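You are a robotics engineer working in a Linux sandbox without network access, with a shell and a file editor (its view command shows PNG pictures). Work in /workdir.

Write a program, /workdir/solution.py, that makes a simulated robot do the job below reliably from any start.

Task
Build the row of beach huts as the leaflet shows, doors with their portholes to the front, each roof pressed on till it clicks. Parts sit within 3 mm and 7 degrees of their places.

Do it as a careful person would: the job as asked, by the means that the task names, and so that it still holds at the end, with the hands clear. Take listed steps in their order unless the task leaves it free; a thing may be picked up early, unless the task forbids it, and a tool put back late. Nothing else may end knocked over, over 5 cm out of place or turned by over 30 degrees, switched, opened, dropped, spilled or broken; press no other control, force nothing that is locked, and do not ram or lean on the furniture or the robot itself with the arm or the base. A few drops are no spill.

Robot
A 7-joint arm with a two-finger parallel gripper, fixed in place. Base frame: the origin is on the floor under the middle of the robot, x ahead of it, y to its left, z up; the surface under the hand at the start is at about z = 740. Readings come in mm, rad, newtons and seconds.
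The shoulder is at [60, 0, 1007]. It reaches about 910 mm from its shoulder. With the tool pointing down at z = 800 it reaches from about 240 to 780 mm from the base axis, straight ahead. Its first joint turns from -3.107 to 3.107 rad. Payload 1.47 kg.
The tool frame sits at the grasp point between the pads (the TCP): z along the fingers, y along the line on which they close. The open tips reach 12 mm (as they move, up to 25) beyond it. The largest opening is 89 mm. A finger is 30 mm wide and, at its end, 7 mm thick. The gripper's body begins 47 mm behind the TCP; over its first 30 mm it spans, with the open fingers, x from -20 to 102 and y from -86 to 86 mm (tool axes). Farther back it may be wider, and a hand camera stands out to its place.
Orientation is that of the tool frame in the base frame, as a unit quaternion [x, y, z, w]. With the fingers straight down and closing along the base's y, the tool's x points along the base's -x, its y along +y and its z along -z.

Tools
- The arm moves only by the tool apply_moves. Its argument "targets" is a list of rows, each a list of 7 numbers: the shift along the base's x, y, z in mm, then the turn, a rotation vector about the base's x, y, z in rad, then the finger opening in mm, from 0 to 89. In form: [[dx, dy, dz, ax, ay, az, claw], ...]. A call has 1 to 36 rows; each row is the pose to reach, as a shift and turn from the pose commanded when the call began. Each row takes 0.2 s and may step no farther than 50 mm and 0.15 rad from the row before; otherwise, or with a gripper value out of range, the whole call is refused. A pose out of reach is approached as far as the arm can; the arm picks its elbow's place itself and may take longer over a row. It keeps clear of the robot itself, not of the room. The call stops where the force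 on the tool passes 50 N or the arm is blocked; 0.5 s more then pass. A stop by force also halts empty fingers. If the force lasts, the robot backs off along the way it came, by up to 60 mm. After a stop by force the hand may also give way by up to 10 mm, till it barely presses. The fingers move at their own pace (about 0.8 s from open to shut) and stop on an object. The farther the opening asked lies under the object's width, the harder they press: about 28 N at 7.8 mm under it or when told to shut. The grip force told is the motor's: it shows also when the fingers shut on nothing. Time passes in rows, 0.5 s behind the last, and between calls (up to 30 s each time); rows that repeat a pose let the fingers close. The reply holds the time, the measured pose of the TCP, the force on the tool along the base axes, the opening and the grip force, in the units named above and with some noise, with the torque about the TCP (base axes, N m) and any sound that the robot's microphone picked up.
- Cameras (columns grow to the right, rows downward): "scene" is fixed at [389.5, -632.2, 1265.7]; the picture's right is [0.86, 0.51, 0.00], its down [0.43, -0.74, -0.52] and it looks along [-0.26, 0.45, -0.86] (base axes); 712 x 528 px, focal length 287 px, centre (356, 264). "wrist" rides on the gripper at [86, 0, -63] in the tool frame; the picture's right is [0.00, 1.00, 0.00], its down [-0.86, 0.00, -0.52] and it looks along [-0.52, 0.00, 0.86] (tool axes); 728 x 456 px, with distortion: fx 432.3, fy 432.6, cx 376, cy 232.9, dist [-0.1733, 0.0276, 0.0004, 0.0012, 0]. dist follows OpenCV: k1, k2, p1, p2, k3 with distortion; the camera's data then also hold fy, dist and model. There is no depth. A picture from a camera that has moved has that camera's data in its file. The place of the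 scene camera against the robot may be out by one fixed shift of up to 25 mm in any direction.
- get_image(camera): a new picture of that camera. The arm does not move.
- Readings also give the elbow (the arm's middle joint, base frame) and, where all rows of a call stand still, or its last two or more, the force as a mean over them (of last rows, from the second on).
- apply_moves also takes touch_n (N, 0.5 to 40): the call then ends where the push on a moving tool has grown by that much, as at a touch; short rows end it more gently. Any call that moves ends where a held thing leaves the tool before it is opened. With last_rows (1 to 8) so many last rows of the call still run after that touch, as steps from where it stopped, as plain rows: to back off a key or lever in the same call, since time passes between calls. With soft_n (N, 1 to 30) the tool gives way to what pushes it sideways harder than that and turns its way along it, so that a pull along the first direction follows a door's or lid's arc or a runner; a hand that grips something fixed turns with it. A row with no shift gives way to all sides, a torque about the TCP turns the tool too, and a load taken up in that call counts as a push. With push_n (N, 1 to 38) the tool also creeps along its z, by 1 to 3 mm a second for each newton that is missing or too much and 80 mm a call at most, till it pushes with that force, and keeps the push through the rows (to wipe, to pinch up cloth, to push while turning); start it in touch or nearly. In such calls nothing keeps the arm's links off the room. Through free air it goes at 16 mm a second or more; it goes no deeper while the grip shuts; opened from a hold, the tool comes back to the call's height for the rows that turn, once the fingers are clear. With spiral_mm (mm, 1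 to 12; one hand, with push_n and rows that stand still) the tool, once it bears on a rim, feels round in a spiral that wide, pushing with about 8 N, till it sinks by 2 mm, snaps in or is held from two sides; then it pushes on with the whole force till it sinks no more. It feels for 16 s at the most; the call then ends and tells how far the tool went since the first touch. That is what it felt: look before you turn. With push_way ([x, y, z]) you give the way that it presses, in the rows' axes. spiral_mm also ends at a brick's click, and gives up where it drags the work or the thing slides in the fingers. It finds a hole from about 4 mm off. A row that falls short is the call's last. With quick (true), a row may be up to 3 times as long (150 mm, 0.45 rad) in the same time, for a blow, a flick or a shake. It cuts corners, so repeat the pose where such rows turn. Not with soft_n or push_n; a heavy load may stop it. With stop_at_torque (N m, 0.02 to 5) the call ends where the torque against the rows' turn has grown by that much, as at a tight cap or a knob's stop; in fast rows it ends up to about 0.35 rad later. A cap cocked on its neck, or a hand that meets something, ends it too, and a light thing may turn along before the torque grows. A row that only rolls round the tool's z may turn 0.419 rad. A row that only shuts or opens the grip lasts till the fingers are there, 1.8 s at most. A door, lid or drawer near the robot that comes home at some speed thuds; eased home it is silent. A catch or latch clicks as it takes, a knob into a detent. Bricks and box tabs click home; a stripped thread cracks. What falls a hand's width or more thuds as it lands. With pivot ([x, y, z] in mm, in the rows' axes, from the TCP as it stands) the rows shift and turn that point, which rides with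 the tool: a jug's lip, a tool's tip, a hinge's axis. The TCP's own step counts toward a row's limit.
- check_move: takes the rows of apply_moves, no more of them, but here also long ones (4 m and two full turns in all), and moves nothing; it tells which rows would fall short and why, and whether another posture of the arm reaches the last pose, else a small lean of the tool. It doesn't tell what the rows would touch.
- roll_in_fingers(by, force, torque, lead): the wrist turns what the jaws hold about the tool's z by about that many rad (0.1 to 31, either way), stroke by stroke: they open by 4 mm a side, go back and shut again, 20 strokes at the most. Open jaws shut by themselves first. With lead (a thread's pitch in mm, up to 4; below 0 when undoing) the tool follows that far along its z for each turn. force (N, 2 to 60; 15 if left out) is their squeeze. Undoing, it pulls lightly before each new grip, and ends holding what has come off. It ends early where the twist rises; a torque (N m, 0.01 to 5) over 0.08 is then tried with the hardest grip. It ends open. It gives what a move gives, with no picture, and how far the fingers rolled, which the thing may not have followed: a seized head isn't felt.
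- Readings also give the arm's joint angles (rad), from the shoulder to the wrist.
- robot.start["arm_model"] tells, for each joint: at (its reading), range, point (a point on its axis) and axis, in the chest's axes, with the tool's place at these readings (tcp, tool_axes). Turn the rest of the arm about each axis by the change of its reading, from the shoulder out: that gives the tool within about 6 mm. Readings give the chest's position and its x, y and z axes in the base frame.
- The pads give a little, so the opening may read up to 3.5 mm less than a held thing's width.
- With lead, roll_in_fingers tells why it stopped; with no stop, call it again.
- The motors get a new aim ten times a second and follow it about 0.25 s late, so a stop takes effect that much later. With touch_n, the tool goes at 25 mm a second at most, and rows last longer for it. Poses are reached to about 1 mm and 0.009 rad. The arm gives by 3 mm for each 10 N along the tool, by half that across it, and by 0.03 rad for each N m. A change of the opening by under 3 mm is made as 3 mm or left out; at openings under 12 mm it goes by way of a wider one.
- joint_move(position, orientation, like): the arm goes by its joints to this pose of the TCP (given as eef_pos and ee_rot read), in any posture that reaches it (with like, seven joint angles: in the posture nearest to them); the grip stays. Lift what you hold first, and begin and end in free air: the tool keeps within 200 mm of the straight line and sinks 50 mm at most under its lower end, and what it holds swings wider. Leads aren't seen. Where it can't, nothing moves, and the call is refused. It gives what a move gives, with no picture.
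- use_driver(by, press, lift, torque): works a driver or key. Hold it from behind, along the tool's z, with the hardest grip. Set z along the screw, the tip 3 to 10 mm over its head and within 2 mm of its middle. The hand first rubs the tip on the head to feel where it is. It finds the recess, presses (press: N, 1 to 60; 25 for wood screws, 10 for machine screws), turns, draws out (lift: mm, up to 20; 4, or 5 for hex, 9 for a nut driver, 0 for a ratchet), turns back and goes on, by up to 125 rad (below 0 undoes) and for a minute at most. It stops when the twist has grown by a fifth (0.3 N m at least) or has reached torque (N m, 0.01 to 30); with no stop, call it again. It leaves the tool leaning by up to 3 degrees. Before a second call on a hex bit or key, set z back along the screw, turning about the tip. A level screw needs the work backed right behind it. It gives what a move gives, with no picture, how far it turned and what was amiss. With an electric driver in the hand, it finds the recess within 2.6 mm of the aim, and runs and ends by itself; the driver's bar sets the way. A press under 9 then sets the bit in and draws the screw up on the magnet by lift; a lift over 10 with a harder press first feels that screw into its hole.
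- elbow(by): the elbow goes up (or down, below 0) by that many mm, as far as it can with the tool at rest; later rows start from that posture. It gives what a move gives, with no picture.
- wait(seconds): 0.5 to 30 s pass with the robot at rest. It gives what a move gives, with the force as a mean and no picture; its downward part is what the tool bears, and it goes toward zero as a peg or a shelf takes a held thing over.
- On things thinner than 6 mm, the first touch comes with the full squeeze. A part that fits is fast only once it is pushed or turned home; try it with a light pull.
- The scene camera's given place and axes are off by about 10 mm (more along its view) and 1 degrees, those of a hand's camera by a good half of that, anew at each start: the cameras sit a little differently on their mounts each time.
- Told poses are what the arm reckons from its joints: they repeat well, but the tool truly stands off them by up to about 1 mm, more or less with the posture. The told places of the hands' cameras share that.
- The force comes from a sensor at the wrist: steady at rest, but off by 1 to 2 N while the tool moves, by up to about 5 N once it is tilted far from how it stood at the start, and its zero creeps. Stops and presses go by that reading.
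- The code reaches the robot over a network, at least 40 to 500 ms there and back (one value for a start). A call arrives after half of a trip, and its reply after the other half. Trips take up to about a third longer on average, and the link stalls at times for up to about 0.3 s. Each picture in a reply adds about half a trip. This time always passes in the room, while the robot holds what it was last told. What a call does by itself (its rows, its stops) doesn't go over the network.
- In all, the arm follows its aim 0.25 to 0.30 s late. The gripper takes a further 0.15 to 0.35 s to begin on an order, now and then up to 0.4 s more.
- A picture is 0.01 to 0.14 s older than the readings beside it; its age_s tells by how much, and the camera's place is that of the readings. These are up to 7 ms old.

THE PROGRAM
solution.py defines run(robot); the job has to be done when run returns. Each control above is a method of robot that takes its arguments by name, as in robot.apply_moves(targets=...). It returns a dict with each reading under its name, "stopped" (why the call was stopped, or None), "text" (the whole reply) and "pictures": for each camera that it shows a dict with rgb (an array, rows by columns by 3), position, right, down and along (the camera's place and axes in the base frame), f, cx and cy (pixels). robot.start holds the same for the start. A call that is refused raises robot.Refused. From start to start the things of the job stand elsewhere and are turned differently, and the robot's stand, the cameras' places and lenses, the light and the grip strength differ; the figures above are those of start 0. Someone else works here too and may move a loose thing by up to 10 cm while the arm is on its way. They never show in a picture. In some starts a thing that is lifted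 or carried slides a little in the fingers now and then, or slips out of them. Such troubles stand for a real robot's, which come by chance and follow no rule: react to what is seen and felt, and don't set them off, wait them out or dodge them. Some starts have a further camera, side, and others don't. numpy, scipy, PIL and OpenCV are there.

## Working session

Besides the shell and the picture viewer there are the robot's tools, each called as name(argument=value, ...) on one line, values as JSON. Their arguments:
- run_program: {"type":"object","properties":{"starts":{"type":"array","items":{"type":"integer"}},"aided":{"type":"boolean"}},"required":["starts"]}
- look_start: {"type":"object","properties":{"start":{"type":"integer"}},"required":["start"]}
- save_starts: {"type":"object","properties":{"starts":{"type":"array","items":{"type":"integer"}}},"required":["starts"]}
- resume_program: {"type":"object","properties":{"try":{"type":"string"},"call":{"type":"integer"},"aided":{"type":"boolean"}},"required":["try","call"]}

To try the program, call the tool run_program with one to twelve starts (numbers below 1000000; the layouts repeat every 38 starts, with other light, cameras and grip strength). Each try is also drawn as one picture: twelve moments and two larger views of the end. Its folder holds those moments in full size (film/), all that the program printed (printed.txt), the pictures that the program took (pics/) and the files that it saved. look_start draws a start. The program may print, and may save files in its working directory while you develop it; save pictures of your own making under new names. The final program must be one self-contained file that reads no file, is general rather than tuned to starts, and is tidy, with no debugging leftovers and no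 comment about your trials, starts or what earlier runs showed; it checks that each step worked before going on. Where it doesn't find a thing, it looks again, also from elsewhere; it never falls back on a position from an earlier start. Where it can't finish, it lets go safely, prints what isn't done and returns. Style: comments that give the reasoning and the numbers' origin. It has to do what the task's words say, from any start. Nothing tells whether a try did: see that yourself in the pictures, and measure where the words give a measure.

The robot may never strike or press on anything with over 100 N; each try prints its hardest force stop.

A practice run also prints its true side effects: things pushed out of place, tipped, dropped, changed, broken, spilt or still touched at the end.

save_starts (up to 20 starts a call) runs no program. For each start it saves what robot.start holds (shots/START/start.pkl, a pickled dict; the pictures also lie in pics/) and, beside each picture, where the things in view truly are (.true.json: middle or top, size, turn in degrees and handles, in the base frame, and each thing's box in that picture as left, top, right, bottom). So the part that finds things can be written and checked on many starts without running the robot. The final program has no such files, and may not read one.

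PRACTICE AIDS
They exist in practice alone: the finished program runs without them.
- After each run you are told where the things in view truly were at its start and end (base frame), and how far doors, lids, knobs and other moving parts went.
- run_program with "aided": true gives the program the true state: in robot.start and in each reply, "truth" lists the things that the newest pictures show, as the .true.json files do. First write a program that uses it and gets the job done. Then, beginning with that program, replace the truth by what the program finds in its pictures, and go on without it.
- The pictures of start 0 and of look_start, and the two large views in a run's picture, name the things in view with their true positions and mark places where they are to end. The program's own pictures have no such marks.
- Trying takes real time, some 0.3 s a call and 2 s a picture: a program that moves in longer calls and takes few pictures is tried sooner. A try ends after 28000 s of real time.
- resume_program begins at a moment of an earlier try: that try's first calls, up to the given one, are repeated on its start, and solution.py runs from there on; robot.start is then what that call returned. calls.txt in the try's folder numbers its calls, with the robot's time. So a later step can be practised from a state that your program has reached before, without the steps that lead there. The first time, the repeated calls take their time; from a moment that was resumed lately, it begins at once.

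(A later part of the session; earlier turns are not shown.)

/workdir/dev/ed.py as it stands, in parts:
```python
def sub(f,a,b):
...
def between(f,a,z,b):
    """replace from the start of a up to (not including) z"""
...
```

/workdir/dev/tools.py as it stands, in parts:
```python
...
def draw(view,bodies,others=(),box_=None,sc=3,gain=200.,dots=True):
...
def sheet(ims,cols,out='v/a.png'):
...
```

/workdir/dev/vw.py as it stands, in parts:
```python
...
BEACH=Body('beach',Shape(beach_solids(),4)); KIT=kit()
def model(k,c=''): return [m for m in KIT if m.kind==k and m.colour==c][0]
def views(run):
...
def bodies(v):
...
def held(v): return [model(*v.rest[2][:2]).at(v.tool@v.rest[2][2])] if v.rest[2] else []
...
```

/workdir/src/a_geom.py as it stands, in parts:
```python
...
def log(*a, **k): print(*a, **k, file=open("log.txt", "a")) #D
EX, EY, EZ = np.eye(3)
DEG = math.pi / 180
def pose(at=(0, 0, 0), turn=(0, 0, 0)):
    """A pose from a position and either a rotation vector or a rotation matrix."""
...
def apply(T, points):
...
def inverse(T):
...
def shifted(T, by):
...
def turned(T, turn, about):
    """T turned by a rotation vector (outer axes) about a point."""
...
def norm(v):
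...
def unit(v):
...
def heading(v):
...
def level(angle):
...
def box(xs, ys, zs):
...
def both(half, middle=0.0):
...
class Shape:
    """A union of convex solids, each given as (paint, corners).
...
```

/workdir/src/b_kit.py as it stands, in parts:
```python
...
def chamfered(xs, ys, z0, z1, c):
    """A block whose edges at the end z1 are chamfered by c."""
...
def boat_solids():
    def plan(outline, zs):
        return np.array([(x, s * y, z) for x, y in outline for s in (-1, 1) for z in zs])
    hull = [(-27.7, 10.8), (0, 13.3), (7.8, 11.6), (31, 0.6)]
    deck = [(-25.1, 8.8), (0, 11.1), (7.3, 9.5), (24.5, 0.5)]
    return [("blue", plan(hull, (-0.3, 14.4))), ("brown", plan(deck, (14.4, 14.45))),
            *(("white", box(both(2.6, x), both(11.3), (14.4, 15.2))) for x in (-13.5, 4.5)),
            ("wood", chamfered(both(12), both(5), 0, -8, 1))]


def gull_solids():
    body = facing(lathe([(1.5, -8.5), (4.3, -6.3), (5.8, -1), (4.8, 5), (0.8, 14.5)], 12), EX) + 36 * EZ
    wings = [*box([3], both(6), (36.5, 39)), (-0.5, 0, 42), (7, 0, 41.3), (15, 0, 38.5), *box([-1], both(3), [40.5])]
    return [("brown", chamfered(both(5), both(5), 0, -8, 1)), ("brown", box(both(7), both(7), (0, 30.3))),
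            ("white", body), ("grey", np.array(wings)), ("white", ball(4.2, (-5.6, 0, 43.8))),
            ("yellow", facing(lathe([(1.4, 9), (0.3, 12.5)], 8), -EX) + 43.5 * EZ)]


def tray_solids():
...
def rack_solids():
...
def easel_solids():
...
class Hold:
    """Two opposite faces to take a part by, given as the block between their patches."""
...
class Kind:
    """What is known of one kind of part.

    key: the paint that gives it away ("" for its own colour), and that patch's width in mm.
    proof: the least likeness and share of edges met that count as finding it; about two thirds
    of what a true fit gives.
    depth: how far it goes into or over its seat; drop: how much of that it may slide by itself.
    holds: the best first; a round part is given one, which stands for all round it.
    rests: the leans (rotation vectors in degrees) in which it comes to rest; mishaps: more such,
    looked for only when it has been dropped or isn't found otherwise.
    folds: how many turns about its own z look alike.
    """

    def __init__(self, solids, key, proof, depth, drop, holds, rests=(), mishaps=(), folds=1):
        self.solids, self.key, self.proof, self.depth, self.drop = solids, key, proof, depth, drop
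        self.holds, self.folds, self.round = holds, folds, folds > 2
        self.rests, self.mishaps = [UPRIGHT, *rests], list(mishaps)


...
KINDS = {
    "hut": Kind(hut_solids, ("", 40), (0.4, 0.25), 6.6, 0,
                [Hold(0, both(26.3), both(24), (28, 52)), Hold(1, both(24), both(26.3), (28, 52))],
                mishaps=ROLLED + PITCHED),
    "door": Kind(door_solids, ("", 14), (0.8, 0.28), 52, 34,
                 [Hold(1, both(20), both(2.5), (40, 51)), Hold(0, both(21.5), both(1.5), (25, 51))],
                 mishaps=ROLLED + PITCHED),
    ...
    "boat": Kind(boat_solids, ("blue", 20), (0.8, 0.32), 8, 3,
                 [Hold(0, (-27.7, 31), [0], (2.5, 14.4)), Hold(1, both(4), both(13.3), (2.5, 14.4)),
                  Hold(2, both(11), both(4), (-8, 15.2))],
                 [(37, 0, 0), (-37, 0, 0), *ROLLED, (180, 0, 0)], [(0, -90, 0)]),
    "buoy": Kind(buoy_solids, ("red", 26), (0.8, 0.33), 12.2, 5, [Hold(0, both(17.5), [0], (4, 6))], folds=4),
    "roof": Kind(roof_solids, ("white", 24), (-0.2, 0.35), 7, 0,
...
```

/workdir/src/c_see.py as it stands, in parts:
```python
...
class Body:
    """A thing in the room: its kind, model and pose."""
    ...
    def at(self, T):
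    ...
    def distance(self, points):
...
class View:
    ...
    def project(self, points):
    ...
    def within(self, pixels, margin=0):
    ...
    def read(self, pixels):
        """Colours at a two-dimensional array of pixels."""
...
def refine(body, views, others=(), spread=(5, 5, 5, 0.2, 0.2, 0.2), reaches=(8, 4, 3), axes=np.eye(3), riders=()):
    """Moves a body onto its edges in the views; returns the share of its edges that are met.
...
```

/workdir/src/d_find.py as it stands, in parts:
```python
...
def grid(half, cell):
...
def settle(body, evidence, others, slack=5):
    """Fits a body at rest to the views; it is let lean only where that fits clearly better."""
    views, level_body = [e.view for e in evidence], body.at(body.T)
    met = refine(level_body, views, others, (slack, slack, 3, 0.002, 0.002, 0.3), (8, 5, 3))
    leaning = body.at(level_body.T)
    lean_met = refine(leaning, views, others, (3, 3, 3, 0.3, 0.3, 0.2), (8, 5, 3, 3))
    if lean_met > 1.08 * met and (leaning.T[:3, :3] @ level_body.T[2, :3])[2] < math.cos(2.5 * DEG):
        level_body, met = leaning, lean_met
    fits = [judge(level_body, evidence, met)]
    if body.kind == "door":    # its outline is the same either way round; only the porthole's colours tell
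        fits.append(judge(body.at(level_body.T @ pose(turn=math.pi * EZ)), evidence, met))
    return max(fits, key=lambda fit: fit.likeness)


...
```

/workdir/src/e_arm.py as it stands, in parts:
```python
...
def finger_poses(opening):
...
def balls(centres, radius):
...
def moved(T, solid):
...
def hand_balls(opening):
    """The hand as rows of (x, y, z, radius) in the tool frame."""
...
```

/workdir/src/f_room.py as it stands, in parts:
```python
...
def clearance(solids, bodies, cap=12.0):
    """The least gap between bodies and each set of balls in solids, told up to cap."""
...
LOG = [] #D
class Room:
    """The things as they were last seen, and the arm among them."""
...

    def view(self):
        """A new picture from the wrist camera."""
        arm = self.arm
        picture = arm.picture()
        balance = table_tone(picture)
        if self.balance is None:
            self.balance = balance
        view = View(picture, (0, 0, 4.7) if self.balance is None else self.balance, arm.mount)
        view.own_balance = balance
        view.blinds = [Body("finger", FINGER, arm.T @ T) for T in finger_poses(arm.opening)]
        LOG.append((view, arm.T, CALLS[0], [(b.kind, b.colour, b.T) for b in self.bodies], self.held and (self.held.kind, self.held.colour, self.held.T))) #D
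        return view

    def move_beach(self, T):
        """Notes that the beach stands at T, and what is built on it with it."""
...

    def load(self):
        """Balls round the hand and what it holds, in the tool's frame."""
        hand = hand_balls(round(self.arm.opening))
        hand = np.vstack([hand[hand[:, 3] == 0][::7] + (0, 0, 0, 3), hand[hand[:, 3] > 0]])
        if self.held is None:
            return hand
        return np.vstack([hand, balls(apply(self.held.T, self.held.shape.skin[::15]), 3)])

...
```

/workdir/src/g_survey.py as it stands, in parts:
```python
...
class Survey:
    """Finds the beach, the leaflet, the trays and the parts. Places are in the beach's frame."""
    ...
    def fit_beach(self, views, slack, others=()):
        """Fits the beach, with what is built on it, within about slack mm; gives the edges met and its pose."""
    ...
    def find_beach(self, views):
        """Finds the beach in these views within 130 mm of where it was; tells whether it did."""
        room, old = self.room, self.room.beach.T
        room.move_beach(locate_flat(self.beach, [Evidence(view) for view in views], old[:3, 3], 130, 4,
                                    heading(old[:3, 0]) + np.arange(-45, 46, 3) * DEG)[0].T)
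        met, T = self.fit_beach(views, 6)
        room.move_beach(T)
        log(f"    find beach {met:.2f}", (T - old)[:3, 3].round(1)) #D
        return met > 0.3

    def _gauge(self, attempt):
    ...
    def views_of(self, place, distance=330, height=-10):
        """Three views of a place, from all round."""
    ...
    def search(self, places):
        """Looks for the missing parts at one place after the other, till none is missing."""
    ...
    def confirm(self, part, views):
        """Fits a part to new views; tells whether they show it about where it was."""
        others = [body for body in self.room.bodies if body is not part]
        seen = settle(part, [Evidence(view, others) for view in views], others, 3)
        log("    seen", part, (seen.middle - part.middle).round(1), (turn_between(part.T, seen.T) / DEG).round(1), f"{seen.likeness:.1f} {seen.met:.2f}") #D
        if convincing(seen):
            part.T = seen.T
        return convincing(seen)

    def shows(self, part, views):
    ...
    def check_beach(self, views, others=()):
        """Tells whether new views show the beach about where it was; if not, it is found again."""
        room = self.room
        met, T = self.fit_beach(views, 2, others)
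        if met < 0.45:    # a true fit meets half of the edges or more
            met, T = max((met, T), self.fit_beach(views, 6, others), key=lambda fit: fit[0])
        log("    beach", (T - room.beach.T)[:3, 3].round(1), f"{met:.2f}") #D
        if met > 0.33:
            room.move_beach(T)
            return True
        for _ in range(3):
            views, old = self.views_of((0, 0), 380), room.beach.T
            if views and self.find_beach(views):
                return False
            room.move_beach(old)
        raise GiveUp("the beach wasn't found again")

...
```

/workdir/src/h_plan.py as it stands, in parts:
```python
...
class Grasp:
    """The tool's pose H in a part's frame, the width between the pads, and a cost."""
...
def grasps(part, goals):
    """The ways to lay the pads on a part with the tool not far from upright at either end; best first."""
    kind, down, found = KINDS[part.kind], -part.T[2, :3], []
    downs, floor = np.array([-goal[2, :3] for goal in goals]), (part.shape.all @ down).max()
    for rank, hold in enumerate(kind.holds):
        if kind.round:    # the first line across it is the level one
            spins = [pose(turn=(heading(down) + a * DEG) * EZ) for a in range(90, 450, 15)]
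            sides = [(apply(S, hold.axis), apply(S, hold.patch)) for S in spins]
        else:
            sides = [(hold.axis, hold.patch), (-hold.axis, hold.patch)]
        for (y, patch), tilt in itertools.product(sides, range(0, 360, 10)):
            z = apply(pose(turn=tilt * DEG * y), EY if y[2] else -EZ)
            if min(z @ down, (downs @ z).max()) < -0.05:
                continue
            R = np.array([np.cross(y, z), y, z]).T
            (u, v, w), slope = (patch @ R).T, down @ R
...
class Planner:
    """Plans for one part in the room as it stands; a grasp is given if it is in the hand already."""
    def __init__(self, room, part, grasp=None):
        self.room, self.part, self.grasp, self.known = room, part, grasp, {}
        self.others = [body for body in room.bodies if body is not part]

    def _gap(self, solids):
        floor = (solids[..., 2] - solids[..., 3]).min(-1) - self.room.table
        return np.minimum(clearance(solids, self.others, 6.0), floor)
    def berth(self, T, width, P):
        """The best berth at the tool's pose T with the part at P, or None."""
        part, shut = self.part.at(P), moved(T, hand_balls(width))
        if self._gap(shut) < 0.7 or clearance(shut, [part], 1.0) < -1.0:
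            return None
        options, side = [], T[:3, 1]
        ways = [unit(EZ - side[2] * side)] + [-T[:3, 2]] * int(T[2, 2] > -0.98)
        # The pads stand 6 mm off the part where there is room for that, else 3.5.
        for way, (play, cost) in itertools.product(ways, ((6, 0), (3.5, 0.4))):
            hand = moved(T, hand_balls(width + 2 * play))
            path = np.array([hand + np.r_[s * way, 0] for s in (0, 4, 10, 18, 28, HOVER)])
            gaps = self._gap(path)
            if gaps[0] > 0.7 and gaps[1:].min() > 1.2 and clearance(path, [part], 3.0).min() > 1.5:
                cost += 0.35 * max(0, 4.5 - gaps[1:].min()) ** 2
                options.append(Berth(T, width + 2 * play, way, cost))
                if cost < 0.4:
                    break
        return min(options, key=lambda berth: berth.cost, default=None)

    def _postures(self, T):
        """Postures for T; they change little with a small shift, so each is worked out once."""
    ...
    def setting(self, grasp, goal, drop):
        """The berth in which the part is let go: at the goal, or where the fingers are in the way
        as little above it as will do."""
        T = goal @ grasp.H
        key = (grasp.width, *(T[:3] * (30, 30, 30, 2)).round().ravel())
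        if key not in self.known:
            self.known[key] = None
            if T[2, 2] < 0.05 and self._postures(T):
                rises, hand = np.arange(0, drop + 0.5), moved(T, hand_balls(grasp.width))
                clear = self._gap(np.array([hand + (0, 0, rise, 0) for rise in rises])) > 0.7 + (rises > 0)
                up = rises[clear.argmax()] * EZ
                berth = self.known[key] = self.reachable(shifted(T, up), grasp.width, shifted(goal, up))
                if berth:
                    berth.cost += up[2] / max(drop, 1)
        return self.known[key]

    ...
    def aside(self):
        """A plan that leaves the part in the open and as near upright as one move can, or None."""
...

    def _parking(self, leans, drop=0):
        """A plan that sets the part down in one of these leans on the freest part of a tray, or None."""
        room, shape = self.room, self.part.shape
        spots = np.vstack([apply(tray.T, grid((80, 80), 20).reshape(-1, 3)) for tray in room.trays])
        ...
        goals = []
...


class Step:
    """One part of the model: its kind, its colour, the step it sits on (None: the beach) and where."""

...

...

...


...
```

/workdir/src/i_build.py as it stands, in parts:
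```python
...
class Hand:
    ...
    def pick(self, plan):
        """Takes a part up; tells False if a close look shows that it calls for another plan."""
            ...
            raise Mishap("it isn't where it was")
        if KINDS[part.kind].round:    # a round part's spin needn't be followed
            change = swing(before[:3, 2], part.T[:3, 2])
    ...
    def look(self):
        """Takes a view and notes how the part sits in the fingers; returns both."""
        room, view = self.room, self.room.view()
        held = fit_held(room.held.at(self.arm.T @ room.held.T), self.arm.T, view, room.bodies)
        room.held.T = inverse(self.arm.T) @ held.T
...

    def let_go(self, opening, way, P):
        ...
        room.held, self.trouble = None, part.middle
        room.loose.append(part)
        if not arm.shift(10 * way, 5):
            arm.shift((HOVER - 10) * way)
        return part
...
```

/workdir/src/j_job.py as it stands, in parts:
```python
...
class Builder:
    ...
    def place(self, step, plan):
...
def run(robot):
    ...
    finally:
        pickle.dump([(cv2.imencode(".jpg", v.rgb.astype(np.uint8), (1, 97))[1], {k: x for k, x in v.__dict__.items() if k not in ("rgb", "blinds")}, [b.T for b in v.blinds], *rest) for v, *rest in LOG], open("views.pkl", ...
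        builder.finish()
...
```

```bash
cd /workdir && cat > dev/lg.py <<'E'
# compact log: one line a move; full lines from 'a' to 'b' on request
import sys,glob,re
L=open(glob.glob(f'/workdir/runs/{sys.argv[1]}*/log.txt')[-1]).read().split('\n')
if len(sys.argv)>2:
    for r in sys.argv[2:]:
        a,b=map(int,r.split('-'))
        for i in range(a,min(b+1,len(L))): print(i,re.sub(r'\s+',' ',L[i]).replace('[ ','[').replace('. ',' ').replace('.]',']')[:150])
    sys.exit()
out=[];cur=None
for i,l in enumerate(L):
    if re.match(r'\S.*: cost',l):
        cur=[f"{i} {l.split(': cost')[0].split(' on the')[0] + (' ASIDE' if 'aside' in l else '')} {re.search('tilts (.*?) ',l)[1]} v{l.split()[-1]}",0,0,[],9]; out.append(cur)
    elif cur:
        s=l.strip()
        if s.startswith('tap'): cur[1]+=1
        elif s.startswith('held'):
            cur[2]+=1
            if 'SLID' in s: cur[3].append('S'+re.sub(r'\s+',' ',[p for p in s[4:].split('|') if '*' in p][0]).split(']')[0].strip(' [').split()[-1])
        elif s.startswith('beach'): cur[4]=min(cur[4],float(s.split()[-1]))
        elif 'MISHAP' in s: cur[3].append('!!'+s.split(': ')[1].split(' call')[0])
        elif s.startswith('in:'): cur[3].append('in'+s.split()[2])
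        elif s.startswith(('found','find','free','short','low way')): cur[3].append(re.sub(r'\s+',' ',s)[:45])
        elif s.startswith('! stopped'): cur[3].append(s[2:50])
        if 'pressed' in s: cur[3].append('P'+re.search(r'pressed (\d+)',s)[1])
for c in out: print(c[0],f't{c[1]} s{c[2]}',f'b{c[4]}' if c[4]<.42 else '',*c[3])
E
python3 dev/lg.py 014_start20; python3 dev/lg.py 014_start8
```

```text
6 red hut 0/0 v23 t1 s2  in1.3
17 yellow hut 0/0 v28 t1 s2  in0.8
28 green hut 0/0 v33 t1 s2 b0.39 in-0.4
39 blue hut 0/0 v38 t1 s2  in0.3
50 yellow door 0/0 v43 t1 s2  S0.5 in-1.8
66 blue door 0/0 v51 t1 s2 b0.4 S-1.2 in-1.3
82 red door 0/0 v59 t1 s2 b0.36 in-1.4
98 green door 0/0 v67 t0 s0  stopped in row 5: the held thing left the tool;  !!it slipped out of the fingers found green door [271. 124. -13.] 100 2.6 0.5
107 green door ASIDE 10/0 v72 t0 s1  found green door [-192. -221. -10.] 90 1.5 0.
116 green door ASIDE 0/0 v85 t0 s0  !!it isn't where it was found green door [-192. -153. -9.] 90 2.5 0.5
123 green door ASIDE 0/0 v90 t0 s1  found green door [-193. -221. -10.] 90 1.5 0.
132 green door ASIDE 0/0 v103 t0 s1 
137 roof 0/0 v107 t1 s3 b0.36 S11.3 P18
154 roof 0/0 v113 t1 s2 b0.35 P18
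168 roof 0/0 v118 t1 s2 b0.34 P18
182 roof 0/0 v123 t1 s2  P18 P28
196 finial 0/0 v128 t1 s2  in-2.0
209 finial 0/0 v133 t1 s2 b0.41 in0.5
222 finial 0/0 v138 t3 s2  in-1.4
237 finial 0/0 v143 t1 s2  in-0.0
250 boat 1/0 v148 t17 s4 b0.4 in-0.5
281 buoy 0/0 v155 t0 s3 b0.31 find beach 0.46 [0.3 0.3 0.4] find beach 0.46 [ 0. -0. -0.1] !!it can't be put in as it is held S2.6 found buoy [ 99. -104. -16.] 0 2.5 0.66
296 parasol 0/0 v169 t1 s2 b0.36 in0.2
307 gull 20/20 v174 t1 s2  in-1.2
321 buoy 0/0 v182 t0 s4 b0.24 find beach 0.44 [-0.3 0.6 0.1] !!it can't be put in as it is held
334 buoy 0/0 v195 t0 s3 b0.31 find beach 0.42 [-0. 0.9 0.1] !!it can't be put in as it is held low way fell short [-0.58 1.05 0.41 0.39 -0.3 low way fell short [-0.4 1.15 -0. 0.43 0.04 1 low way fell short [-0.2 1.16 0.16 0.37 -0.17 low way fell short [-0.25 1.15 0.36 0.39 -0.3
6 red hut 0/0 v23 t1 s2  in0.8
17 yellow hut 0/0 v28 t1 s2  S3.1
27 green hut 0/0 v33 t1 s2 b0.38 in0.4
38 blue hut 0/0 v38 t1 s2  in0.4
49 yellow door 0/0 v43 t1 s2  in-1.6
62 blue door 0/0 v48 t1 s2  S0.7 in-1.3
75 red door 0/0 v53 t1 s2 b0.39 S-0.1 in-1.1
88 green door 0/0 v58 t1 s2 b0.36 in-1.5
101 roof 0/0 v63 t0 s0  !!it isn't where it was found roof [-244. -6. 3.] 0 1.2 0.5
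108 roof 0/0 v68 t1 s2 b0.37 P18
122 roof 0/0 v73 t0 s3 b0.33 find beach 0.01 [-125.4 117.2 0.3] find beach 0.07 [ 127.1 -125.3 -0.9] find beach 0.02 [-129. 123.6 -0.5]
```

```bash
cd /workdir && python3 dev/lg.py 014_start20 54-65 98-153 192-194 281-295; python3 dev/lg.py 014_start8 122-140
```

```text
54  beach [-0.9 -0.5 -0.3] 0.50
55  host [-0 -0.1 0 ] 0.48
56  held [-0 0.1 -0 ] -0.0 2.0 0.91* | [-0 0.1 0 ] -0.0 2.0 0.84 | [0 0.1 -0 ] -0.0 2.0 0.74 | 
57  beach [0.2 -0.1 -0.4] 0.50
58  host [-0 -0 0] 0.47
59  tap [0 0] left 31.0 of 37.0 [0 0 0.5] [0.2 0.1]
60  in: left -1.8 [0.2 0.2 0.2]
61  seen yellow door [-1.6 -1.1 -2.4] [0 -0 0.5] 2.8 0.70
62  sits [2 -0 -2.4] [0 -0 0.5]
63  beach [-0.2 0.4 0.4] 0.42
64  seen yellow door [-0.5 -0.4 0.3] [-0 -0 0.4] 2.1 0.66
65  sits [0.6 0.3 -0.1] [-0 -0 0.4]
98 green door on the blue hut: cost 0.5 tilts 0/0 w5.0 rise 16 call 250 view 67
99  seen green door [0.2 0.4 0.4] [-0.1 -0 -0.1] 2.4 0.63
100  grip 4.8 5.0 [-0.5 0.1 0.4] [-0.1 0.1 -0.4]
101  ! stopped in row 5: the held thing left the tool; the commanded pose is now the measured one [] [-0.2 -0.1 0.4] 0.0 262
102  MISHAP green door: it slipped out of the fingers call 262 view 69
103  seen finial [-0.3 0.2 -0.2] [0 0 2.3] 2.1 0.54
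104  seen finial [-0.4 0.1 -0.1] [0 0 -1] 2.0 0.56
105 found green door [271 124 -13] 100 2.6 0.52
106 missing
107 green door on the blue hut aside green door: cost 2.8 tilts 10/0 w43.0 rise 0 call 270 view 72
108  seen green door [0.2 0 0.5] [-0 -0.1 -0 ] 2.8 0.56
109  grip 42.9 43.0 [-0.4 -0.6 0.7] [0.1 0.3 0.1]
110  held [-0.1 0.3 -0.2] -0.2 2.3 0.65* | [0 0.3 -0.3] -0.1 2.3 0.58 | [-0.6 0.3 0.2] -0.5 2.3 0.49 | 
111  seen green door [0.2 -0.6 -1.2] [0.1 0 -0.1] 2.4 0.47
112 missing green door
113 missing green door
114 found green door [-192 -221 -10] 90 1.5 0.66
115 missing
116 green door on the blue hut aside green door: cost 2.1 tilts 0/0 w43.0 rise 0 call 313 view 85
117  seen green door [-1.2 0 1.3] [-0 0 0.3] -0.0 0.28
118  MISHAP green door: it isn't where it was call 318 view 87
119  seen roof [0.7 -0.2 0.1] [0.1 -0.2 -0 ] 0.8 0.52
120  seen green door [-0.1 -0.3 -0.8] [0 -0 -5.9] -3.0 0.02
121 found green door [-192 -153 -9] 90 2.5 0.55
122 missing
123 green door on the blue hut aside green door: cost 2.1 tilts 0/0 w43.0 rise 0 call 328 view 90
124  seen green door [0 0.2 -0.1] [0 0 0] 2.6 0.50
125  grip 42.9 43.0 [-0.3 0.2 3.5] [0.9 -0.2 1 ]
126  held [-0.4 0.3 -0.5] -0.1 2.3 0.67* | [-0 0.3 -0.9] -0.0 2.3 0.61 | [-0.8 0.3 -0.2] -0.4 2.3 0.49 | 
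127  seen green door [0.7 -1.1 -1.9] [0.1 0 -0.1] 2.4 0.44
128 missing green door
129 missing green door
130 found green door [-193 -221 -10] 90 1.5 0.66
131 missing
132 green door on the blue hut aside green door: cost 2.1 tilts 0/0 w43.0 rise 0 call 371 view 103
133  seen green door [-0.9 -0.1 0.2] [-0 -0 -0.2] 2.6 0.50
134  grip 42.9 43.0 [-0.4 0.1 0.6] [-0 -0.1 -0.2]
135  held [-0.3 0.3 -0.4] -0.0 2.4 0.69* | [0 0.3 -0.7] 0.0 2.4 0.63 | [-6.7 -0.4 4.7] -2.6 2.3 0.56 | 
136  seen green door [0.2 -0.8 -1.4] [0.1 0 0.1] 2.4 0.43
137 roof on the red hut: cost 0.0 tilts 0/0 w57.0 rise 0 call 392 view 107
138  seen roof [0.4 -0.4 0.3] [0.2 -0.1 0 ] 0.4 0.59
139  grip 56.7 57.0 [-0.7 -0.3 0.9] [-0.5 -0.1 0.1]
140  held [-0 0.5 -0 ] 0.0 0.8 0.22 | [0.2 0.2 11.3] 0.3 2.2 0.85* | [0.4 0.2 11.3] 1.0 2.2 0.77 | SLID
141  beach [-0.5 -0.2 -0.1] 0.36
142  host [0.1 -0 0 ] 0.55
143  held [0.1 -0 0 ] 0.4 2.2 0.94* | [0.1 -0 -0 ] 0.2 2.2 0.86 | [0.2 -0 0 ] 0.8 2.2 0.77 | 
144  beach [0 -0.4 0.2] 0.39
145  host [0 0.1 0 ] 0.51
146  held [0.1 0 -0 ] 0.2 2.3 0.96* | [0.1 0 -0 ] 0.1 2.3 0.88 | [0.1 -0 0 ] 0.4 2.3 0.79 | 
147  beach [0.2 0.1 0.1] 0.37
148  host [0.2 0.2 0 ] 0.54
149  tap [0 0] left 2.2 of 7.0 [-1 0.4 2.5] [0.1 -0.4]
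150  ridge at 2.4 ! None ['heard: snap'] [-1.4 1.1 17.7] 20.4 420
151 pressed 18 [1 -0.2 1.1] [-0 -0.4 0.1] [-1.4 1.1 17.7] 
152  seen roof [-0.4 0.3 1 ] [0.1 -0.3 -0 ] 2.1 0.69
153  sits [-0.2 0.5 1 ] [0.1 -0.3 -0 ]
192  ridge at 2.7 pressed 18 [0.5 -0.3 2.3] [-0.4 -0.1 -0.1] [-1.9 1.7 17.7] ! None ['heard: snap'] [-1.3 1.7 28 ] 20.4 502
193 pressed 28 [0.4 -0.9 1.3] [0.3 -0.2 -0.1] [-1.3 1.7 28 ] 
194  seen roof [0.1 0.2 1.6] [0.1 -0.2 -0.3] 2.1 0.68
281 buoy: cost 0.1 tilts 0/0 w35.0 rise 0 call 665 view 155
282  seen buoy [-0 -0.4 -0.1] [0 -0 -0.1] 2.7 0.71
283  grip 34.5 35.0 [-1.1 0.1 -0.2] [0.1 0 -0 ]
284  held [0.1 0.2 -0.4] -0.3 2.6 0.84* | [0.2 0.2 -0.5] -0.1 2.6 0.78 | [1.1 0.2 -1.3] -0.1 2.6 0.71 | 
285  beach [0.2 -0.5 -0.1] 0.31
286  find beach 0.46 [0.3 0.3 0.4]
287  held [0.2 -0 -0.2] -0.2 2.6 0.87* | [0.2 -0 -0.2] -0.1 2.6 0.80 | [0.9 -0 -0.8] 0.1 2.6 0.73 | 
288  beach [-0 -0.6 -0.4] 0.31
289  find beach 0.46 [0 -0 -0.1]
290  MISHAP buoy: it can't be put in as it is held call 694 view 165
291  held [0.2 0.3 0.1] -0.0 0.2 0.11 | [-0 1.3 2.6] 0.0 0.5 0.13* | [1.4 0.1 1.2] 1.0 0.5 0.07 | SLID
292  beach [0.4 0.1 -0.1] 0.52
293  seen buoy [-0.7 -0.5 2.5] [-0.7 -6.8 -9.7] -2.6 0.06
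294 found buoy [99 -104 -16] 0 2.5 0.66
295 missing
122 roof on the yellow hut: cost 0.2 tilts 0/0 w57.0 rise 0 call 292 view 73
123  seen roof [0.1 -0.1 -0.1] [0.1 0.3 -0 ] 2.0 0.54
124  grip 56.8 57.0 [0.1 -0.4 -0.4] [-0.1 -0.5 0 ]
125  held [0.1 0 -0.5] 0.7 1.5 0.84* | [0.1 0 -0.5] 0.4 1.5 0.75 | [0.2 0 -0.5] 1.0 1.5 0.68 | 
126  beach [-0.2 0.5 0.9] 0.33
127  find beach 0.01 [-125.4 117.2 0.3]
128  find beach 0.07 [127.1 -125.3 -0.9]
129  find beach 0.02 [-129 123.6 -0.5]
130  held [0.1 0 0 ] 0.3 1.8 0.72* | [0.1 0 0 ] 0.2 1.8 0.65 | [0.1 0 0.1] 0.6 1.8 0.55 | 
131  held [0 -0 0] 0.1 2.5 0.84* | [-0 -0 0] 0.1 2.5 0.77 | [0 -0 0] 0.2 2.5 0.68 | 
132  seen roof [-0.4 0.1 -0.2] [0.1 0.4 0.2] 2.5 0.58
133 
```

```bash
cd /workdir && export OMP_NUM_THREADS=1 OPENBLAS_NUM_THREADS=1 && python3 dev/lg.py 014_start20 250-280 | cut -c1-100 | grep -v beach | sed 's/ of 8.0//' | awk '/tap/{printf "%s %s %s: %s; ",$3,$4,$5,$6; next}{print}'; cat >> dev/vw.py <<'E'
def room_of(start,v):
    class R: pass
    r=R(); r.start=pickle.load(open(f'/workdir/shots/{start%38}/start.pkl','rb')); room=Room(r)
    room.arm.T=room.arm.aim=v.tool; n=0
    for k,c,T in v.rest[1]:
        if k=='beach': room.beach=BEACH.at(T); room.table=T[2,3]-20
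        elif k=='leaflet': room.leaflet=Body(k,Shape(easel_solids(),20),T)
        elif k=='tray': room.trays.append(Body(k,Shape(tray_solids()+(rack_solids() if n==0 else []),5),T)); n+=1
        else:
            b=model(k,c).at(T); p=apply(inverse(room.beach.T),b.middle)
            (room.built if abs(p[0])<148 and abs(p[1])<75 else room.loose).append(b)
    if v.rest[2]: room.held=model(*v.rest[2][:2]).at(v.rest[2][2])
    return room
E
cat > dev/t.py <<'E'
exec(open('/workdir/dev/vw.py').read())
V=views('014_start20'); W=views('014_start8')
ims=[draw(V[i],[b for b in bodies(V[i]) if V[i].within(V[i].project(b.middle),-200)]+held(V[i]),box_=(150,40,600,456),sc=1.1) for i in (150,151,161)]
ims+=[draw(W[i],[],box_=(100,0,650,456),sc=.9) for i in (76,77,78)]
sheet(ims,3)
E
python3 dev/t.py
```

```text
250 boat: cost 0.5 tilts 1/0 w58.7 rise 0 call 602 view 148
251  seen boat [0.1 -0.3 -0.2] [-0 0 0] 2.2 0.55
252  grip 59.1 58.7 [-0.9 0.5 -0.1] [-0.6 0.4 -0.5]
253  held [-0.4 0.3 -0.4] 0.2 2.5 0.75* | [-0.2 0.3 -0.6] 0.1 2.5 0.67 | [-0.5 0.3 -0.3] 0.2 2.5 0.5
255  held [-0 0 0] -0.0 2.5 0.72* | [-0 0 0] -0.0 2.5 0.65 | [-0 0 0] -0.1 2.4 0.56 | 
[0 0] left: 3.8; [-0.4 0.6] left: 4.2; [0.7 -0.2] left: 5.2; [-0.6 -0.3] left: 5.1; [0.2 0.7] left: 3.9; [0.3 -0.6] left: 4.9; [-0.6 0.3] left: 3.5; 264  held [-0.1 0 -0 ] 0.0 2.5 0.74* | [-0 -0 -0] 0.0 2.5 0.67 | [-0.1 0 0 ] -0.0 2.5 0.59 | 
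266  held [0 0 0] 0.0 2.4 0.74* | [-0 0 0] 0.0 2.4 0.67 | [-0 0 0] 0.1 2.4 0.57 | 
[0 0] left: 6.6; [-0.8 1.2] left: 5.1; [1.4 -0.3] left: 6.8; [-1.2 -0.7] left: 6.6; [0.5 1.3] left: 4.1; [0.6 -1.3] left: 6.6; [-1.3 0.6] left: 5.8; [1.3 0.4] left: 5.5; [-0.7 -1.2] left: 6.4; [-0.3 1.4] left: 1.1; 278  in: left -0.5 [1.3 1 1 ]
279  seen boat [1.4 0.9 0.2] [0 0 -0.5] 2.4 0.61
280  sits [-1.7 -0 0.2] [0 0 -0.5]
```

View /workdir/v/a.png

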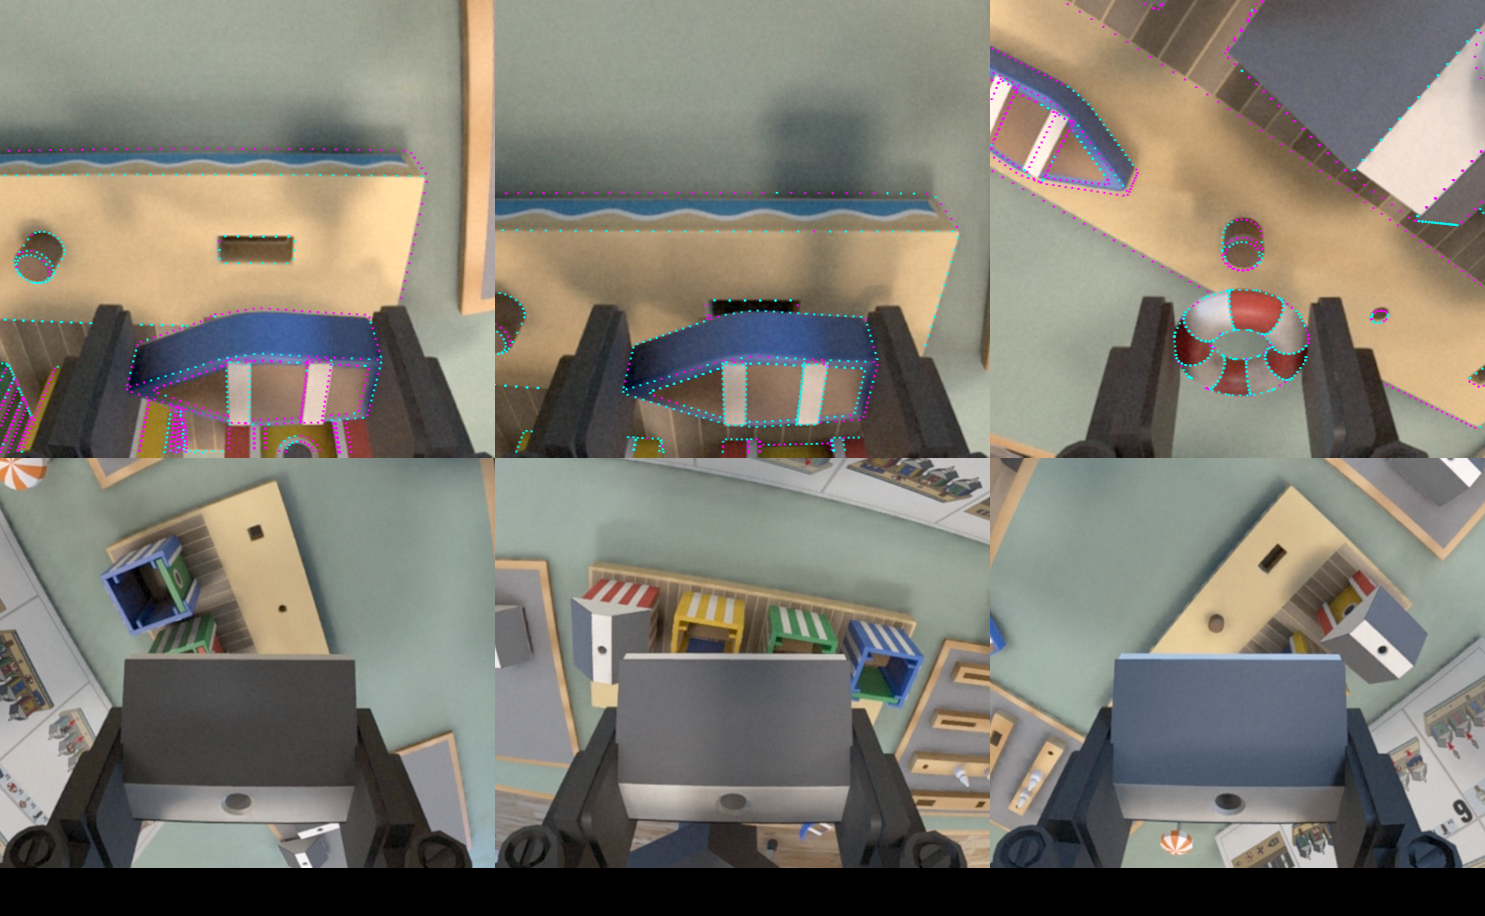

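```bash
cd /workdir && export OMP_NUM_THREADS=1 OPENBLAS_NUM_THREADS=1 && cat > dev/t.py <<'E'
exec(open('/workdir/dev/vw.py').read())
import time
V=views('014_start20')
print([(i,v.rest[0]) for i,v in enumerate(V) if 160<i<167])
room=room_of(20,V[164]); h=room.held; arm=room.arm; arm.opening=34.5
P=Planner(room,h.at(arm.T@h.T),Grasp(inverse(h.T),34.5,0))
for k in range(4):
    goal=room.beach.T@pose((-22,-47,0),k*math.pi/2*EZ); T=goal@inverse(h.T)
    hand=moved(T,hand_balls(34.5))
    print(k,len(P._postures(T)),[round(float(P._gap(hand+(0,0,r,0))),1) for r in range(6)],clearance(hand,[h.at(goal)],1.).round(2),[ [round(float(P._gap(moved(T,hand_balls(34.5+2*p))+(0,0,s,0))),1) for s in (0,4,10,18,28,45)] for p in (3.5,)])
room=room_of(20,V[103]); door=[b for b in room.loose if b.kind=='door'][0]; print(door.T)
P=Planner(room,door); goals=[door.at(pose((400,0,748),a*EZ)).T for a in (0,)]
G=grasps(door,goals); print(len(G),[(round(g.cost,1),round(math.acos(-(door.T@g.H)[2,2])/DEG),round(math.acos(-g.H[2,2])/DEG),g.width) for g in G[:12]])
E
python3 dev/t.py
```

```text
[(161, 687), (162, 689), (163, 691), (164, 694), (165, 696), (166, 705)]
0 4 [1.7, 2.7, 3.7, 4.7, 5.7, 6.0] -0.11 [[2.3, 6.0, 6.0, 6.0, 6.0, 6.0]]
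1 4 [-3.0, -2.7, -1.9, -1.5, -1.5, -1.5] -0.11 [[-3.5, -3.5, 0.8, 2.2, 6.0, 6.0]]
2 4 [1.7, 2.7, 3.7, 4.7, 5.7, 6.0] -0.11 [[2.3, 6.0, 6.0, 6.0, 6.0, 6.0]]
3 4 [-1.6, -1.6, -1.6, -1.6, -1.6, -1.6] -0.11 [[-3.7, -3.7, 0.0, 1.4, 6.0, 6.0]]
[[  0.86  -0.    -0.5  531.94]
 [  0.5    0.     0.86 -77.4 ]
 [  0.    -1.     0.   750.38]
 [  0.     0.     0.     1.  ]]
10 [(np.float64(7.3), 0, 90, 43.0), (np.float64(7.3), 0, 90, 43.0), (np.float64(7.8), 0, 90, 43.0), (np.float64(7.8), 0, 90, 43.0), (np.float64(7.8), 0, 90, 43.0), (np.float64(7.8), 0, 90, 43.0), (np.float64(8.3), 0, 90, 43.0), (np.float64(8.3), 0, 90, 43.0), (np.float64(8.3), 0, 90, 43.0), (np.float64(8.3), 0, 90, 43.0)]
```

```bash
cd /workdir && export OMP_NUM_THREADS=1 OPENBLAS_NUM_THREADS=1 && python3 dev/lg.py 014_start20 321-333 | cut -c1-120; cat > dev/t.py <<'E'
exec(open('/workdir/dev/vw.py').read())
V=views('014_start20')
for i in range(157,166): print(i,(inverse(V[i].tool)@V[i].blinds[0].T)[1,3].round(2)*2,end='; ')
sheet([draw(V[i],held(V[i]),box_=(250,200,500,456),sc=1.1) for i in (157,161,162,163,164,165)],6)
E
python3 dev/t.py
```

```text
321 buoy: cost 0.2 tilts 0/0 w35.0 rise 0 call 763 view 182
322  seen buoy [-0.1 -0.9 0.7] [0 0 0.1] 2.8 0.71
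323  grip 33.9 35.0 [-1.7 -0.1 0.1] [-0.2 0.5 0.2]
324  held [0.1 0.2 -0.2] -0.3 2.0 0.80* | [0.1 0.2 -0.3] -0.2 2.0 0.72 | [0.9 0.2 -1 ] -0.4 2.0 0.65 | 
325  beach [-0.4 -0.1 -0.2] 0.35
326  held [0.1 0 -0.1] -0.2 2.1 0.81* | [0.1 0 -0.1] -0.1 2.1 0.74 | [0.6 -0 -0.5] -0.2 2.1 0.65 | 
327  beach [-0 -0.5 -0.6] 0.24
328  find beach 0.44 [-0.3 0.6 0.1]
329  MISHAP buoy: it can't be put in as it is held call 786 view 189
330  held [0 0 -0] -0.0 1.5 0.72* | [0 0 -0] -0.0 1.5 0.64 | [0.3 -0 -0.3] 0.1 1.5 0.55 | 
331  held [0.1 -0 -0 ] 0.1 2.3 0.88* | [0 -0 -0] 0.0 2.3 0.81 | [0.3 -0 -0.2] 0.3 2.3 0.71 | 
332  seen buoy [0.1 0.1 0.1] [0 0 -0.4] 2.5 0.66
333  seen buoy [-0.4 0.5 -1 ] [-0 0 0.1] 2.4 0.62
157 34.5; 158 34.5; 159 34.5; 160 34.5; 161 34.5; 162 34.5; 163 32.4; 164 32.4; 165 32.4; 
```

View /workdir/v/a.png

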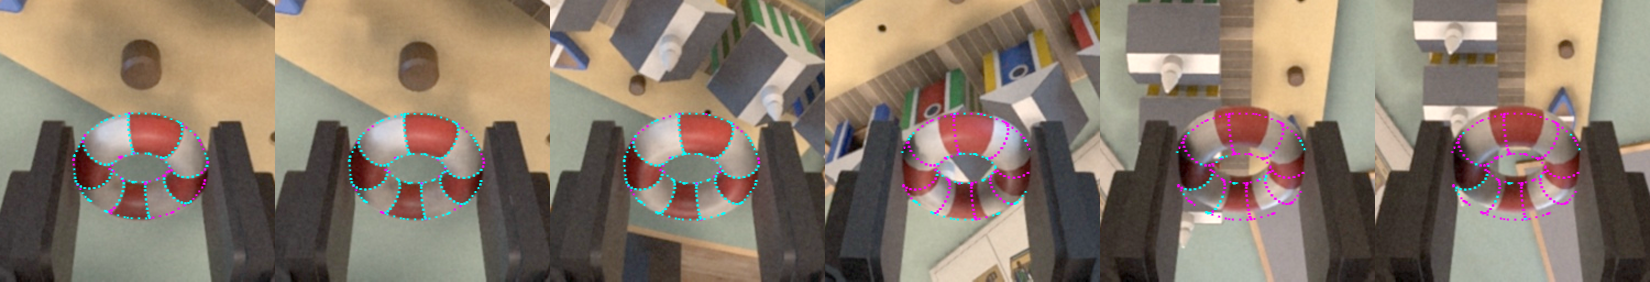

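```bash
cd /workdir && export OMP_NUM_THREADS=1 OPENBLAS_NUM_THREADS=1 && grep -h -A2 "^parasol\|^gull" runs/014_start20/log.txt | grep grip; python3 - <<'E'
exec(open('/workdir/dev/ed.py').read())
between('b_kit.py','    hull = [(-27.7','def gull_solids','''    hull = [(-29.35, 10.8), (-1.65, 13.3), (6.15, 11.6), (29.35, 0.6)]
    deck = [(-26.75, 8.8), (-1.65, 11.1), (5.65, 9.5), (22.85, 0.5)]
    return [("blue", plan(hull, (-0.3, 14.4))), ("brown", plan(deck, (14.4, 14.45))),
            *(("white", box(both(2.6, x), both(11.3), (14.4, 15.2))) for x in (-15.15, 2.85)),
            ("wood", chamfered(both(12), both(5), 0, -8, 1))]


''')
sub('b_kit.py','Hold(0, (-27.7, 31), [0], (2.5, 14.4)), Hold(1, both(4), both(13.3)','Hold(0, both(29.35), [0], (2.5, 14.4)), Hold(1, both(4, -1.65), both(13.3)')
sub('b_kit.py','Hold(0, both(21.5), both(1.5), (25, 51))','Hold(0, both(21.5), both(2.5), (42, 48))')
sub('b_kit.py','[Hold(0, both(17.5), [0], (4, 6))], folds=4)','[Hold(0, both(16.2), [0], (4, 6))],\n                 folds=4, flats=np.arange(22.5, 360, 45))')
sub('b_kit.py','mishaps=(), folds=1):','mishaps=(), folds=1, flats=()):')
sub('b_kit.py','self.holds, self.folds, self.round = holds, folds, folds > 2','self.holds, self.folds, self.flats, self.round = holds, folds, flats, folds > 2')
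sub('b_kit.py','''    folds: how many turns about its own z look alike.
''','''    folds: how many turns about its own z look alike.
    flats: for what looks round but is a polygon to the touch, the directions of its sides.
''')
sub('h_plan.py','''            spins = [pose(turn=(heading(down) + a * DEG) * EZ) for a in range(90, 450, 15)]
''','''            angles = kind.flats if len(kind.flats) else heading(down) / DEG + np.arange(90, 450, 15)
            spins = [pose(turn=a * DEG * EZ) for a in angles]
''')
sub('i_build.py','''        if KINDS[part.kind].round:    # a round part's spin needn't be followed''','''        if KINDS[part.kind].round and not len(KINDS[part.kind].flats):    # its spin needn't be followed''')
sub('h_plan.py','''        self.others = [body for body in room.bodies if body is not part]
''','''        self.others = [body for body in room.bodies if body is not part]
        # The least gap round the hand, in mm; a plan that is under way isn't dropped for a hair's breadth.
        self.margin = 0.0 if grasp else 0.7
''')
sub('h_plan.py','if self._gap(shut) < 0.7 or clearance(shut, [part], 1.0) < -1.0:','if self._gap(shut) < self.margin or not self.grasp and clearance(shut, [part], 1.0) < -1.5:')
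sub('h_plan.py','if gaps[0] > 0.7 and gaps[1:].min() > 1.2 and clearance(path, [part], 3.0).min() > 1.5:','if min(gaps[0], gaps[1:].min() - 0.5, clearance(path, [part], 3.0).min() - 0.8) > self.margin:')
sub('h_plan.py','> 0.7 + (rises > 0)','> self.margin + (rises > 0)')
between('h_plan.py','    def _parking','class Step','''    def _spots(self):
        """Three places on the trays' bare felt, far from other things and easy to reach."""
        room = self.room
        spots = np.vstack([apply(tray.T, grid((80, 80), 20).reshape(-1, 3)) for tray in room.trays])
        things = [body for body in self.others if body not in room.trays]
        flat = np.array([min(tray.distance(spot + grid((40, 40), 10).reshape(-1, 3) + 3 * EZ).min()
                             for tray in room.trays) > 0 for spot in spots])
        worth = clearance(balls(spots + 8 * EZ, 0)[:, None], things, 110.0) - 1000 * ~flat
        worth -= 0.3 * abs(norm((spots - room.arm.kinematics.shoulder)[:, :2]) - 480)
        for _ in range(3):
            spot = spots[worth.argmax()]
            worth -= 200 * (norm(spots - spot) < 70)
            yield spot

    def _parking(self, leans, drop=0):
        """A plan that sets the part down on a tray in one of these leans, or None."""
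        shape, things = self.part.shape, [body for body in self.others if body not in self.room.trays]
        for spot in self._spots():
            goals = []
            for lean, yaw in itertools.product(leans, range(0, 360, 30)):
                R = (pose(turn=yaw * DEG * EZ) @ pose(turn=np.array(lean) * DEG))[:3, :3]
                goal = pose(np.r_[spot[:2] - (R @ shape.middle)[:2], spot[2] - (shape.all @ R[2]).min()], R)
                # A lying part is left with its top towards the robot, the side from which it is taken next.
                handy = abs(R[2, 2]) > 0.5 or R[:2, 2] @ unit(spot[:2]) < -0.45
                if handy and clearance(balls(apply(goal, shape.skin), 0), things) > 6:
                    goals.append(goal)
            plan = goals and self.plan(goals, drop)
            if plan:
                return plan
        return None


''')
sub('f_room.py','''for T in finger_poses(arm.opening)]
        LOG''','''for T in finger_poses(arm.opening)]
        if self.held and not show_held:
            view.blinds.append(self.held.at(arm.T @ self.held.T))
        LOG''')
sub('f_room.py','''    def view(self):
        """A new picture from the wrist camera."""''','''    def view(self, show_held=False):
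        """A new picture from the wrist camera; what the hand holds is masked unless it is asked for."""''')
sub('i_build.py','''        room, view = self.room, self.room.view()
''','''        room, view = self.room, self.room.view(show_held=True)
''')
sub('j_job.py','[b.T for b in v.blinds]','[b.T for b in v.blinds[:2]]')
sub('f_room.py','''    def load(self):''','''    def ground(self, part):
        """Lifts a part out of the table or a tray, into which a fit may have sunk it a little."""
        corners, floor = apply(part.T, part.shape.all), self.table
        low = corners[corners[:, 2].argmin()]
        for tray in self.trays:
            if (abs(apply(inverse(tray.T), low)) < (133, 128, 3)).all():
                floor = tray.T[2, 3]
        part.T = shifted(part.T, max(0, floor - low[2]) * EZ)

    def load(self):''')
sub('g_survey.py','''            part.T = seen.T
''','''            part.T = seen.T
            self.room.ground(part)
''')
sub('g_survey.py','''                room.loose.append(part)
''','''                room.loose.append(part)
                room.ground(part)
''')
sub('d_find.py','''    met = refine(level_body, views, others, (slack, slack, 3, 0.002, 0.002, 0.3), (8, 5, 3))
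    leaning = body.at(level_body.T)
    lean_met = refine(leaning, views, others, (3, 3, 3, 0.3, 0.3, 0.2), (8, 5, 3, 3))
''','''    sink = 3 if len(views) > 1 else 0.2    # one view hardly tells the distance
    met = refine(level_body, views, others, (slack, slack, sink, 0.002, 0.002, 0.3), (8, 5, 3))
    leaning = body.at(level_body.T)
    lean_met = refine(leaning, views, others, (3, 3, sink, 0.3, 0.3, 0.2), (8, 5, 3, 3))
''')
sub('g_survey.py','if met > 0.33:','if met > 0.22:')
sub('g_survey.py','return met > 0.3\n','return met > 0.25\n')
sub('g_survey.py','''            views, old = self.views_of((0, 0), 380), room.beach.T''','''            # The camera aims high of the beach, since what is held hides the picture's lower half.
            views, old = self.views_of((0, 0), 330, 130), room.beach.T''')
E
cat > dev/t.py <<'E'
exec(open('/workdir/dev/vw.py').read())
import time
VERBOSE=False
V=views('014_start20')
room=room_of(20,V[0+40]); b=[x for x in room.loose if x.kind=='buoy'][0]; print('buoy yaw',heading(b.T[:3,0])/DEG%90)
for i in (72,90,103):
    room=room_of(20,V[i]); door=[b for b in room.loose if b.kind=='door'][0]; room.ground(door)
    t=time.time(); p=Planner(room,door).aside(); print(i,round(p.cost,1),[round(math.acos(-T[2,2])/DEG) for T in (p.pick.T,p.place.T)],p.goal[2,2].round(1),p.goal[:3,3].round(),round(time.time()-t,1))
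rng=np.random.default_rng(0)
for r,s,idx in (('014_start20',20,(25,35,46,61,109,120,130,141,150,161,185)),('014_start8',8,(36,60,70,75))):
  V=views(r)
  for i in idx:
    v=V[i]; room=room_of(s,v); S=Survey(room); T0=room.beach.T; out=[]
    for d in (0,5,10,10,20,20,40,40,70,100):
        room.move_beach(turned(shifted(T0,d*level(rng.uniform(0,7))),rng.normal()*d*.001*EZ,T0[:3,3]))
        m,T=max(S.fit_beach([v],2,held(v)),S.fit_beach([v],6,held(v)),key=lambda f:f[0])
        e=norm(apply(T@inverse(T0),v.tool[:3,3])-v.tool[:3,3])
        out.append(f"{m:.2f}{'+' if e<2 else '/%-3.0f'%e}")
    print(i,*out)
E
python3 dev/t.py
```

```text
    grip 39.3 40.0 [-1.7 -0.2  0.3] [-0.1  0.1  0.2]
    grip 14.1 14.0 [-1.6 -0.3  0.2] [ 0.1 -0.  -0.1]
buoy yaw 2.3310234258226856
72 2.9 [10, 0] 0.0 [530. -77. 751.] 4.1
90 9.0 [10, 80] 1.0 [518. -55. 748.] 2.0
103 9.0 [10, 80] 1.0 [518. -55. 748.] 2.0
25 0.46+ 0.46+ 0.46+ 0.37/12  0.37/22  0.09/23  0.08/38  0.06/48  0.05/70  0.09/90 
35 0.42+ 0.42+ 0.42+ 0.41+ 0.06/21  0.06/21  0.05/41  0.14/42  0.04/69  0.05/108
46 0.49+ 0.49+ 0.14/11  0.14/12  0.14/19  0.07/23  0.03/36  0.07/41  0.06/72  0.03/92 
61 0.38+ 0.38+ 0.11/13  0.38+ 0.08/14  0.05/20  0.05/43  0.06/42  0.03/69  0.02/103
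109 0.32+ 0.32+ 0.31+ 0.15/13  0.08/17  0.11/16  0.05/40  0.10/38  0.04/74  0.04/101
120 0.32+ 0.32+ 0.10/9   0.19/3   0.05/22  0.04/18  0.05/40  0.05/39  0.06/66  0.04/104
130 0.50+ 0.50+ 0.50+ 0.50+ 0.14/23  0.17/15  0.05/44  0.11/35  0.06/65  0.11/109
141 0.47+ 0.47+ 0.47+ 0.19/14  0.06/19  0.10/13  0.13/42  0.04/42  0.05/70  0.03/100
150 0.39+ 0.39+ 0.39+ 0.39+ 0.08/22  0.06/24  0.04/41  0.08/34  0.06/68  0.06/106
161 0.38+ 0.38+ 0.38+ 0.20/3   0.17/18  0.04/20  0.05/40  0.13/40  0.06/72  0.06/104
185 0.31+ 0.31+ 0.07/13  0.13/11  0.06/18  0.07/16  0.11/45  0.17/44  0.07/73  0.11/106
36 0.37+ 0.36+ 0.09/7   0.23/13  0.06/18  0.05/20  0.04/43  0.22/45  0.04/71  0.03/107
60 0.37+ 0.37+ 0.10/12  0.37+ 0.04/24  0.06/17  0.11/39  0.03/40  0.02/77  0.03/108
70 0.37+ 0.37+ 0.14/14  0.17/5   0.06/17  0.06/23  0.08/41  0.03/30  0.02/66  0.02/99 
75 0.31+ 0.31+ 0.11/10  0.16/14  0.12/21  0.06/20  0.04/37  0.03/40  0.07/71  0.03/108
```

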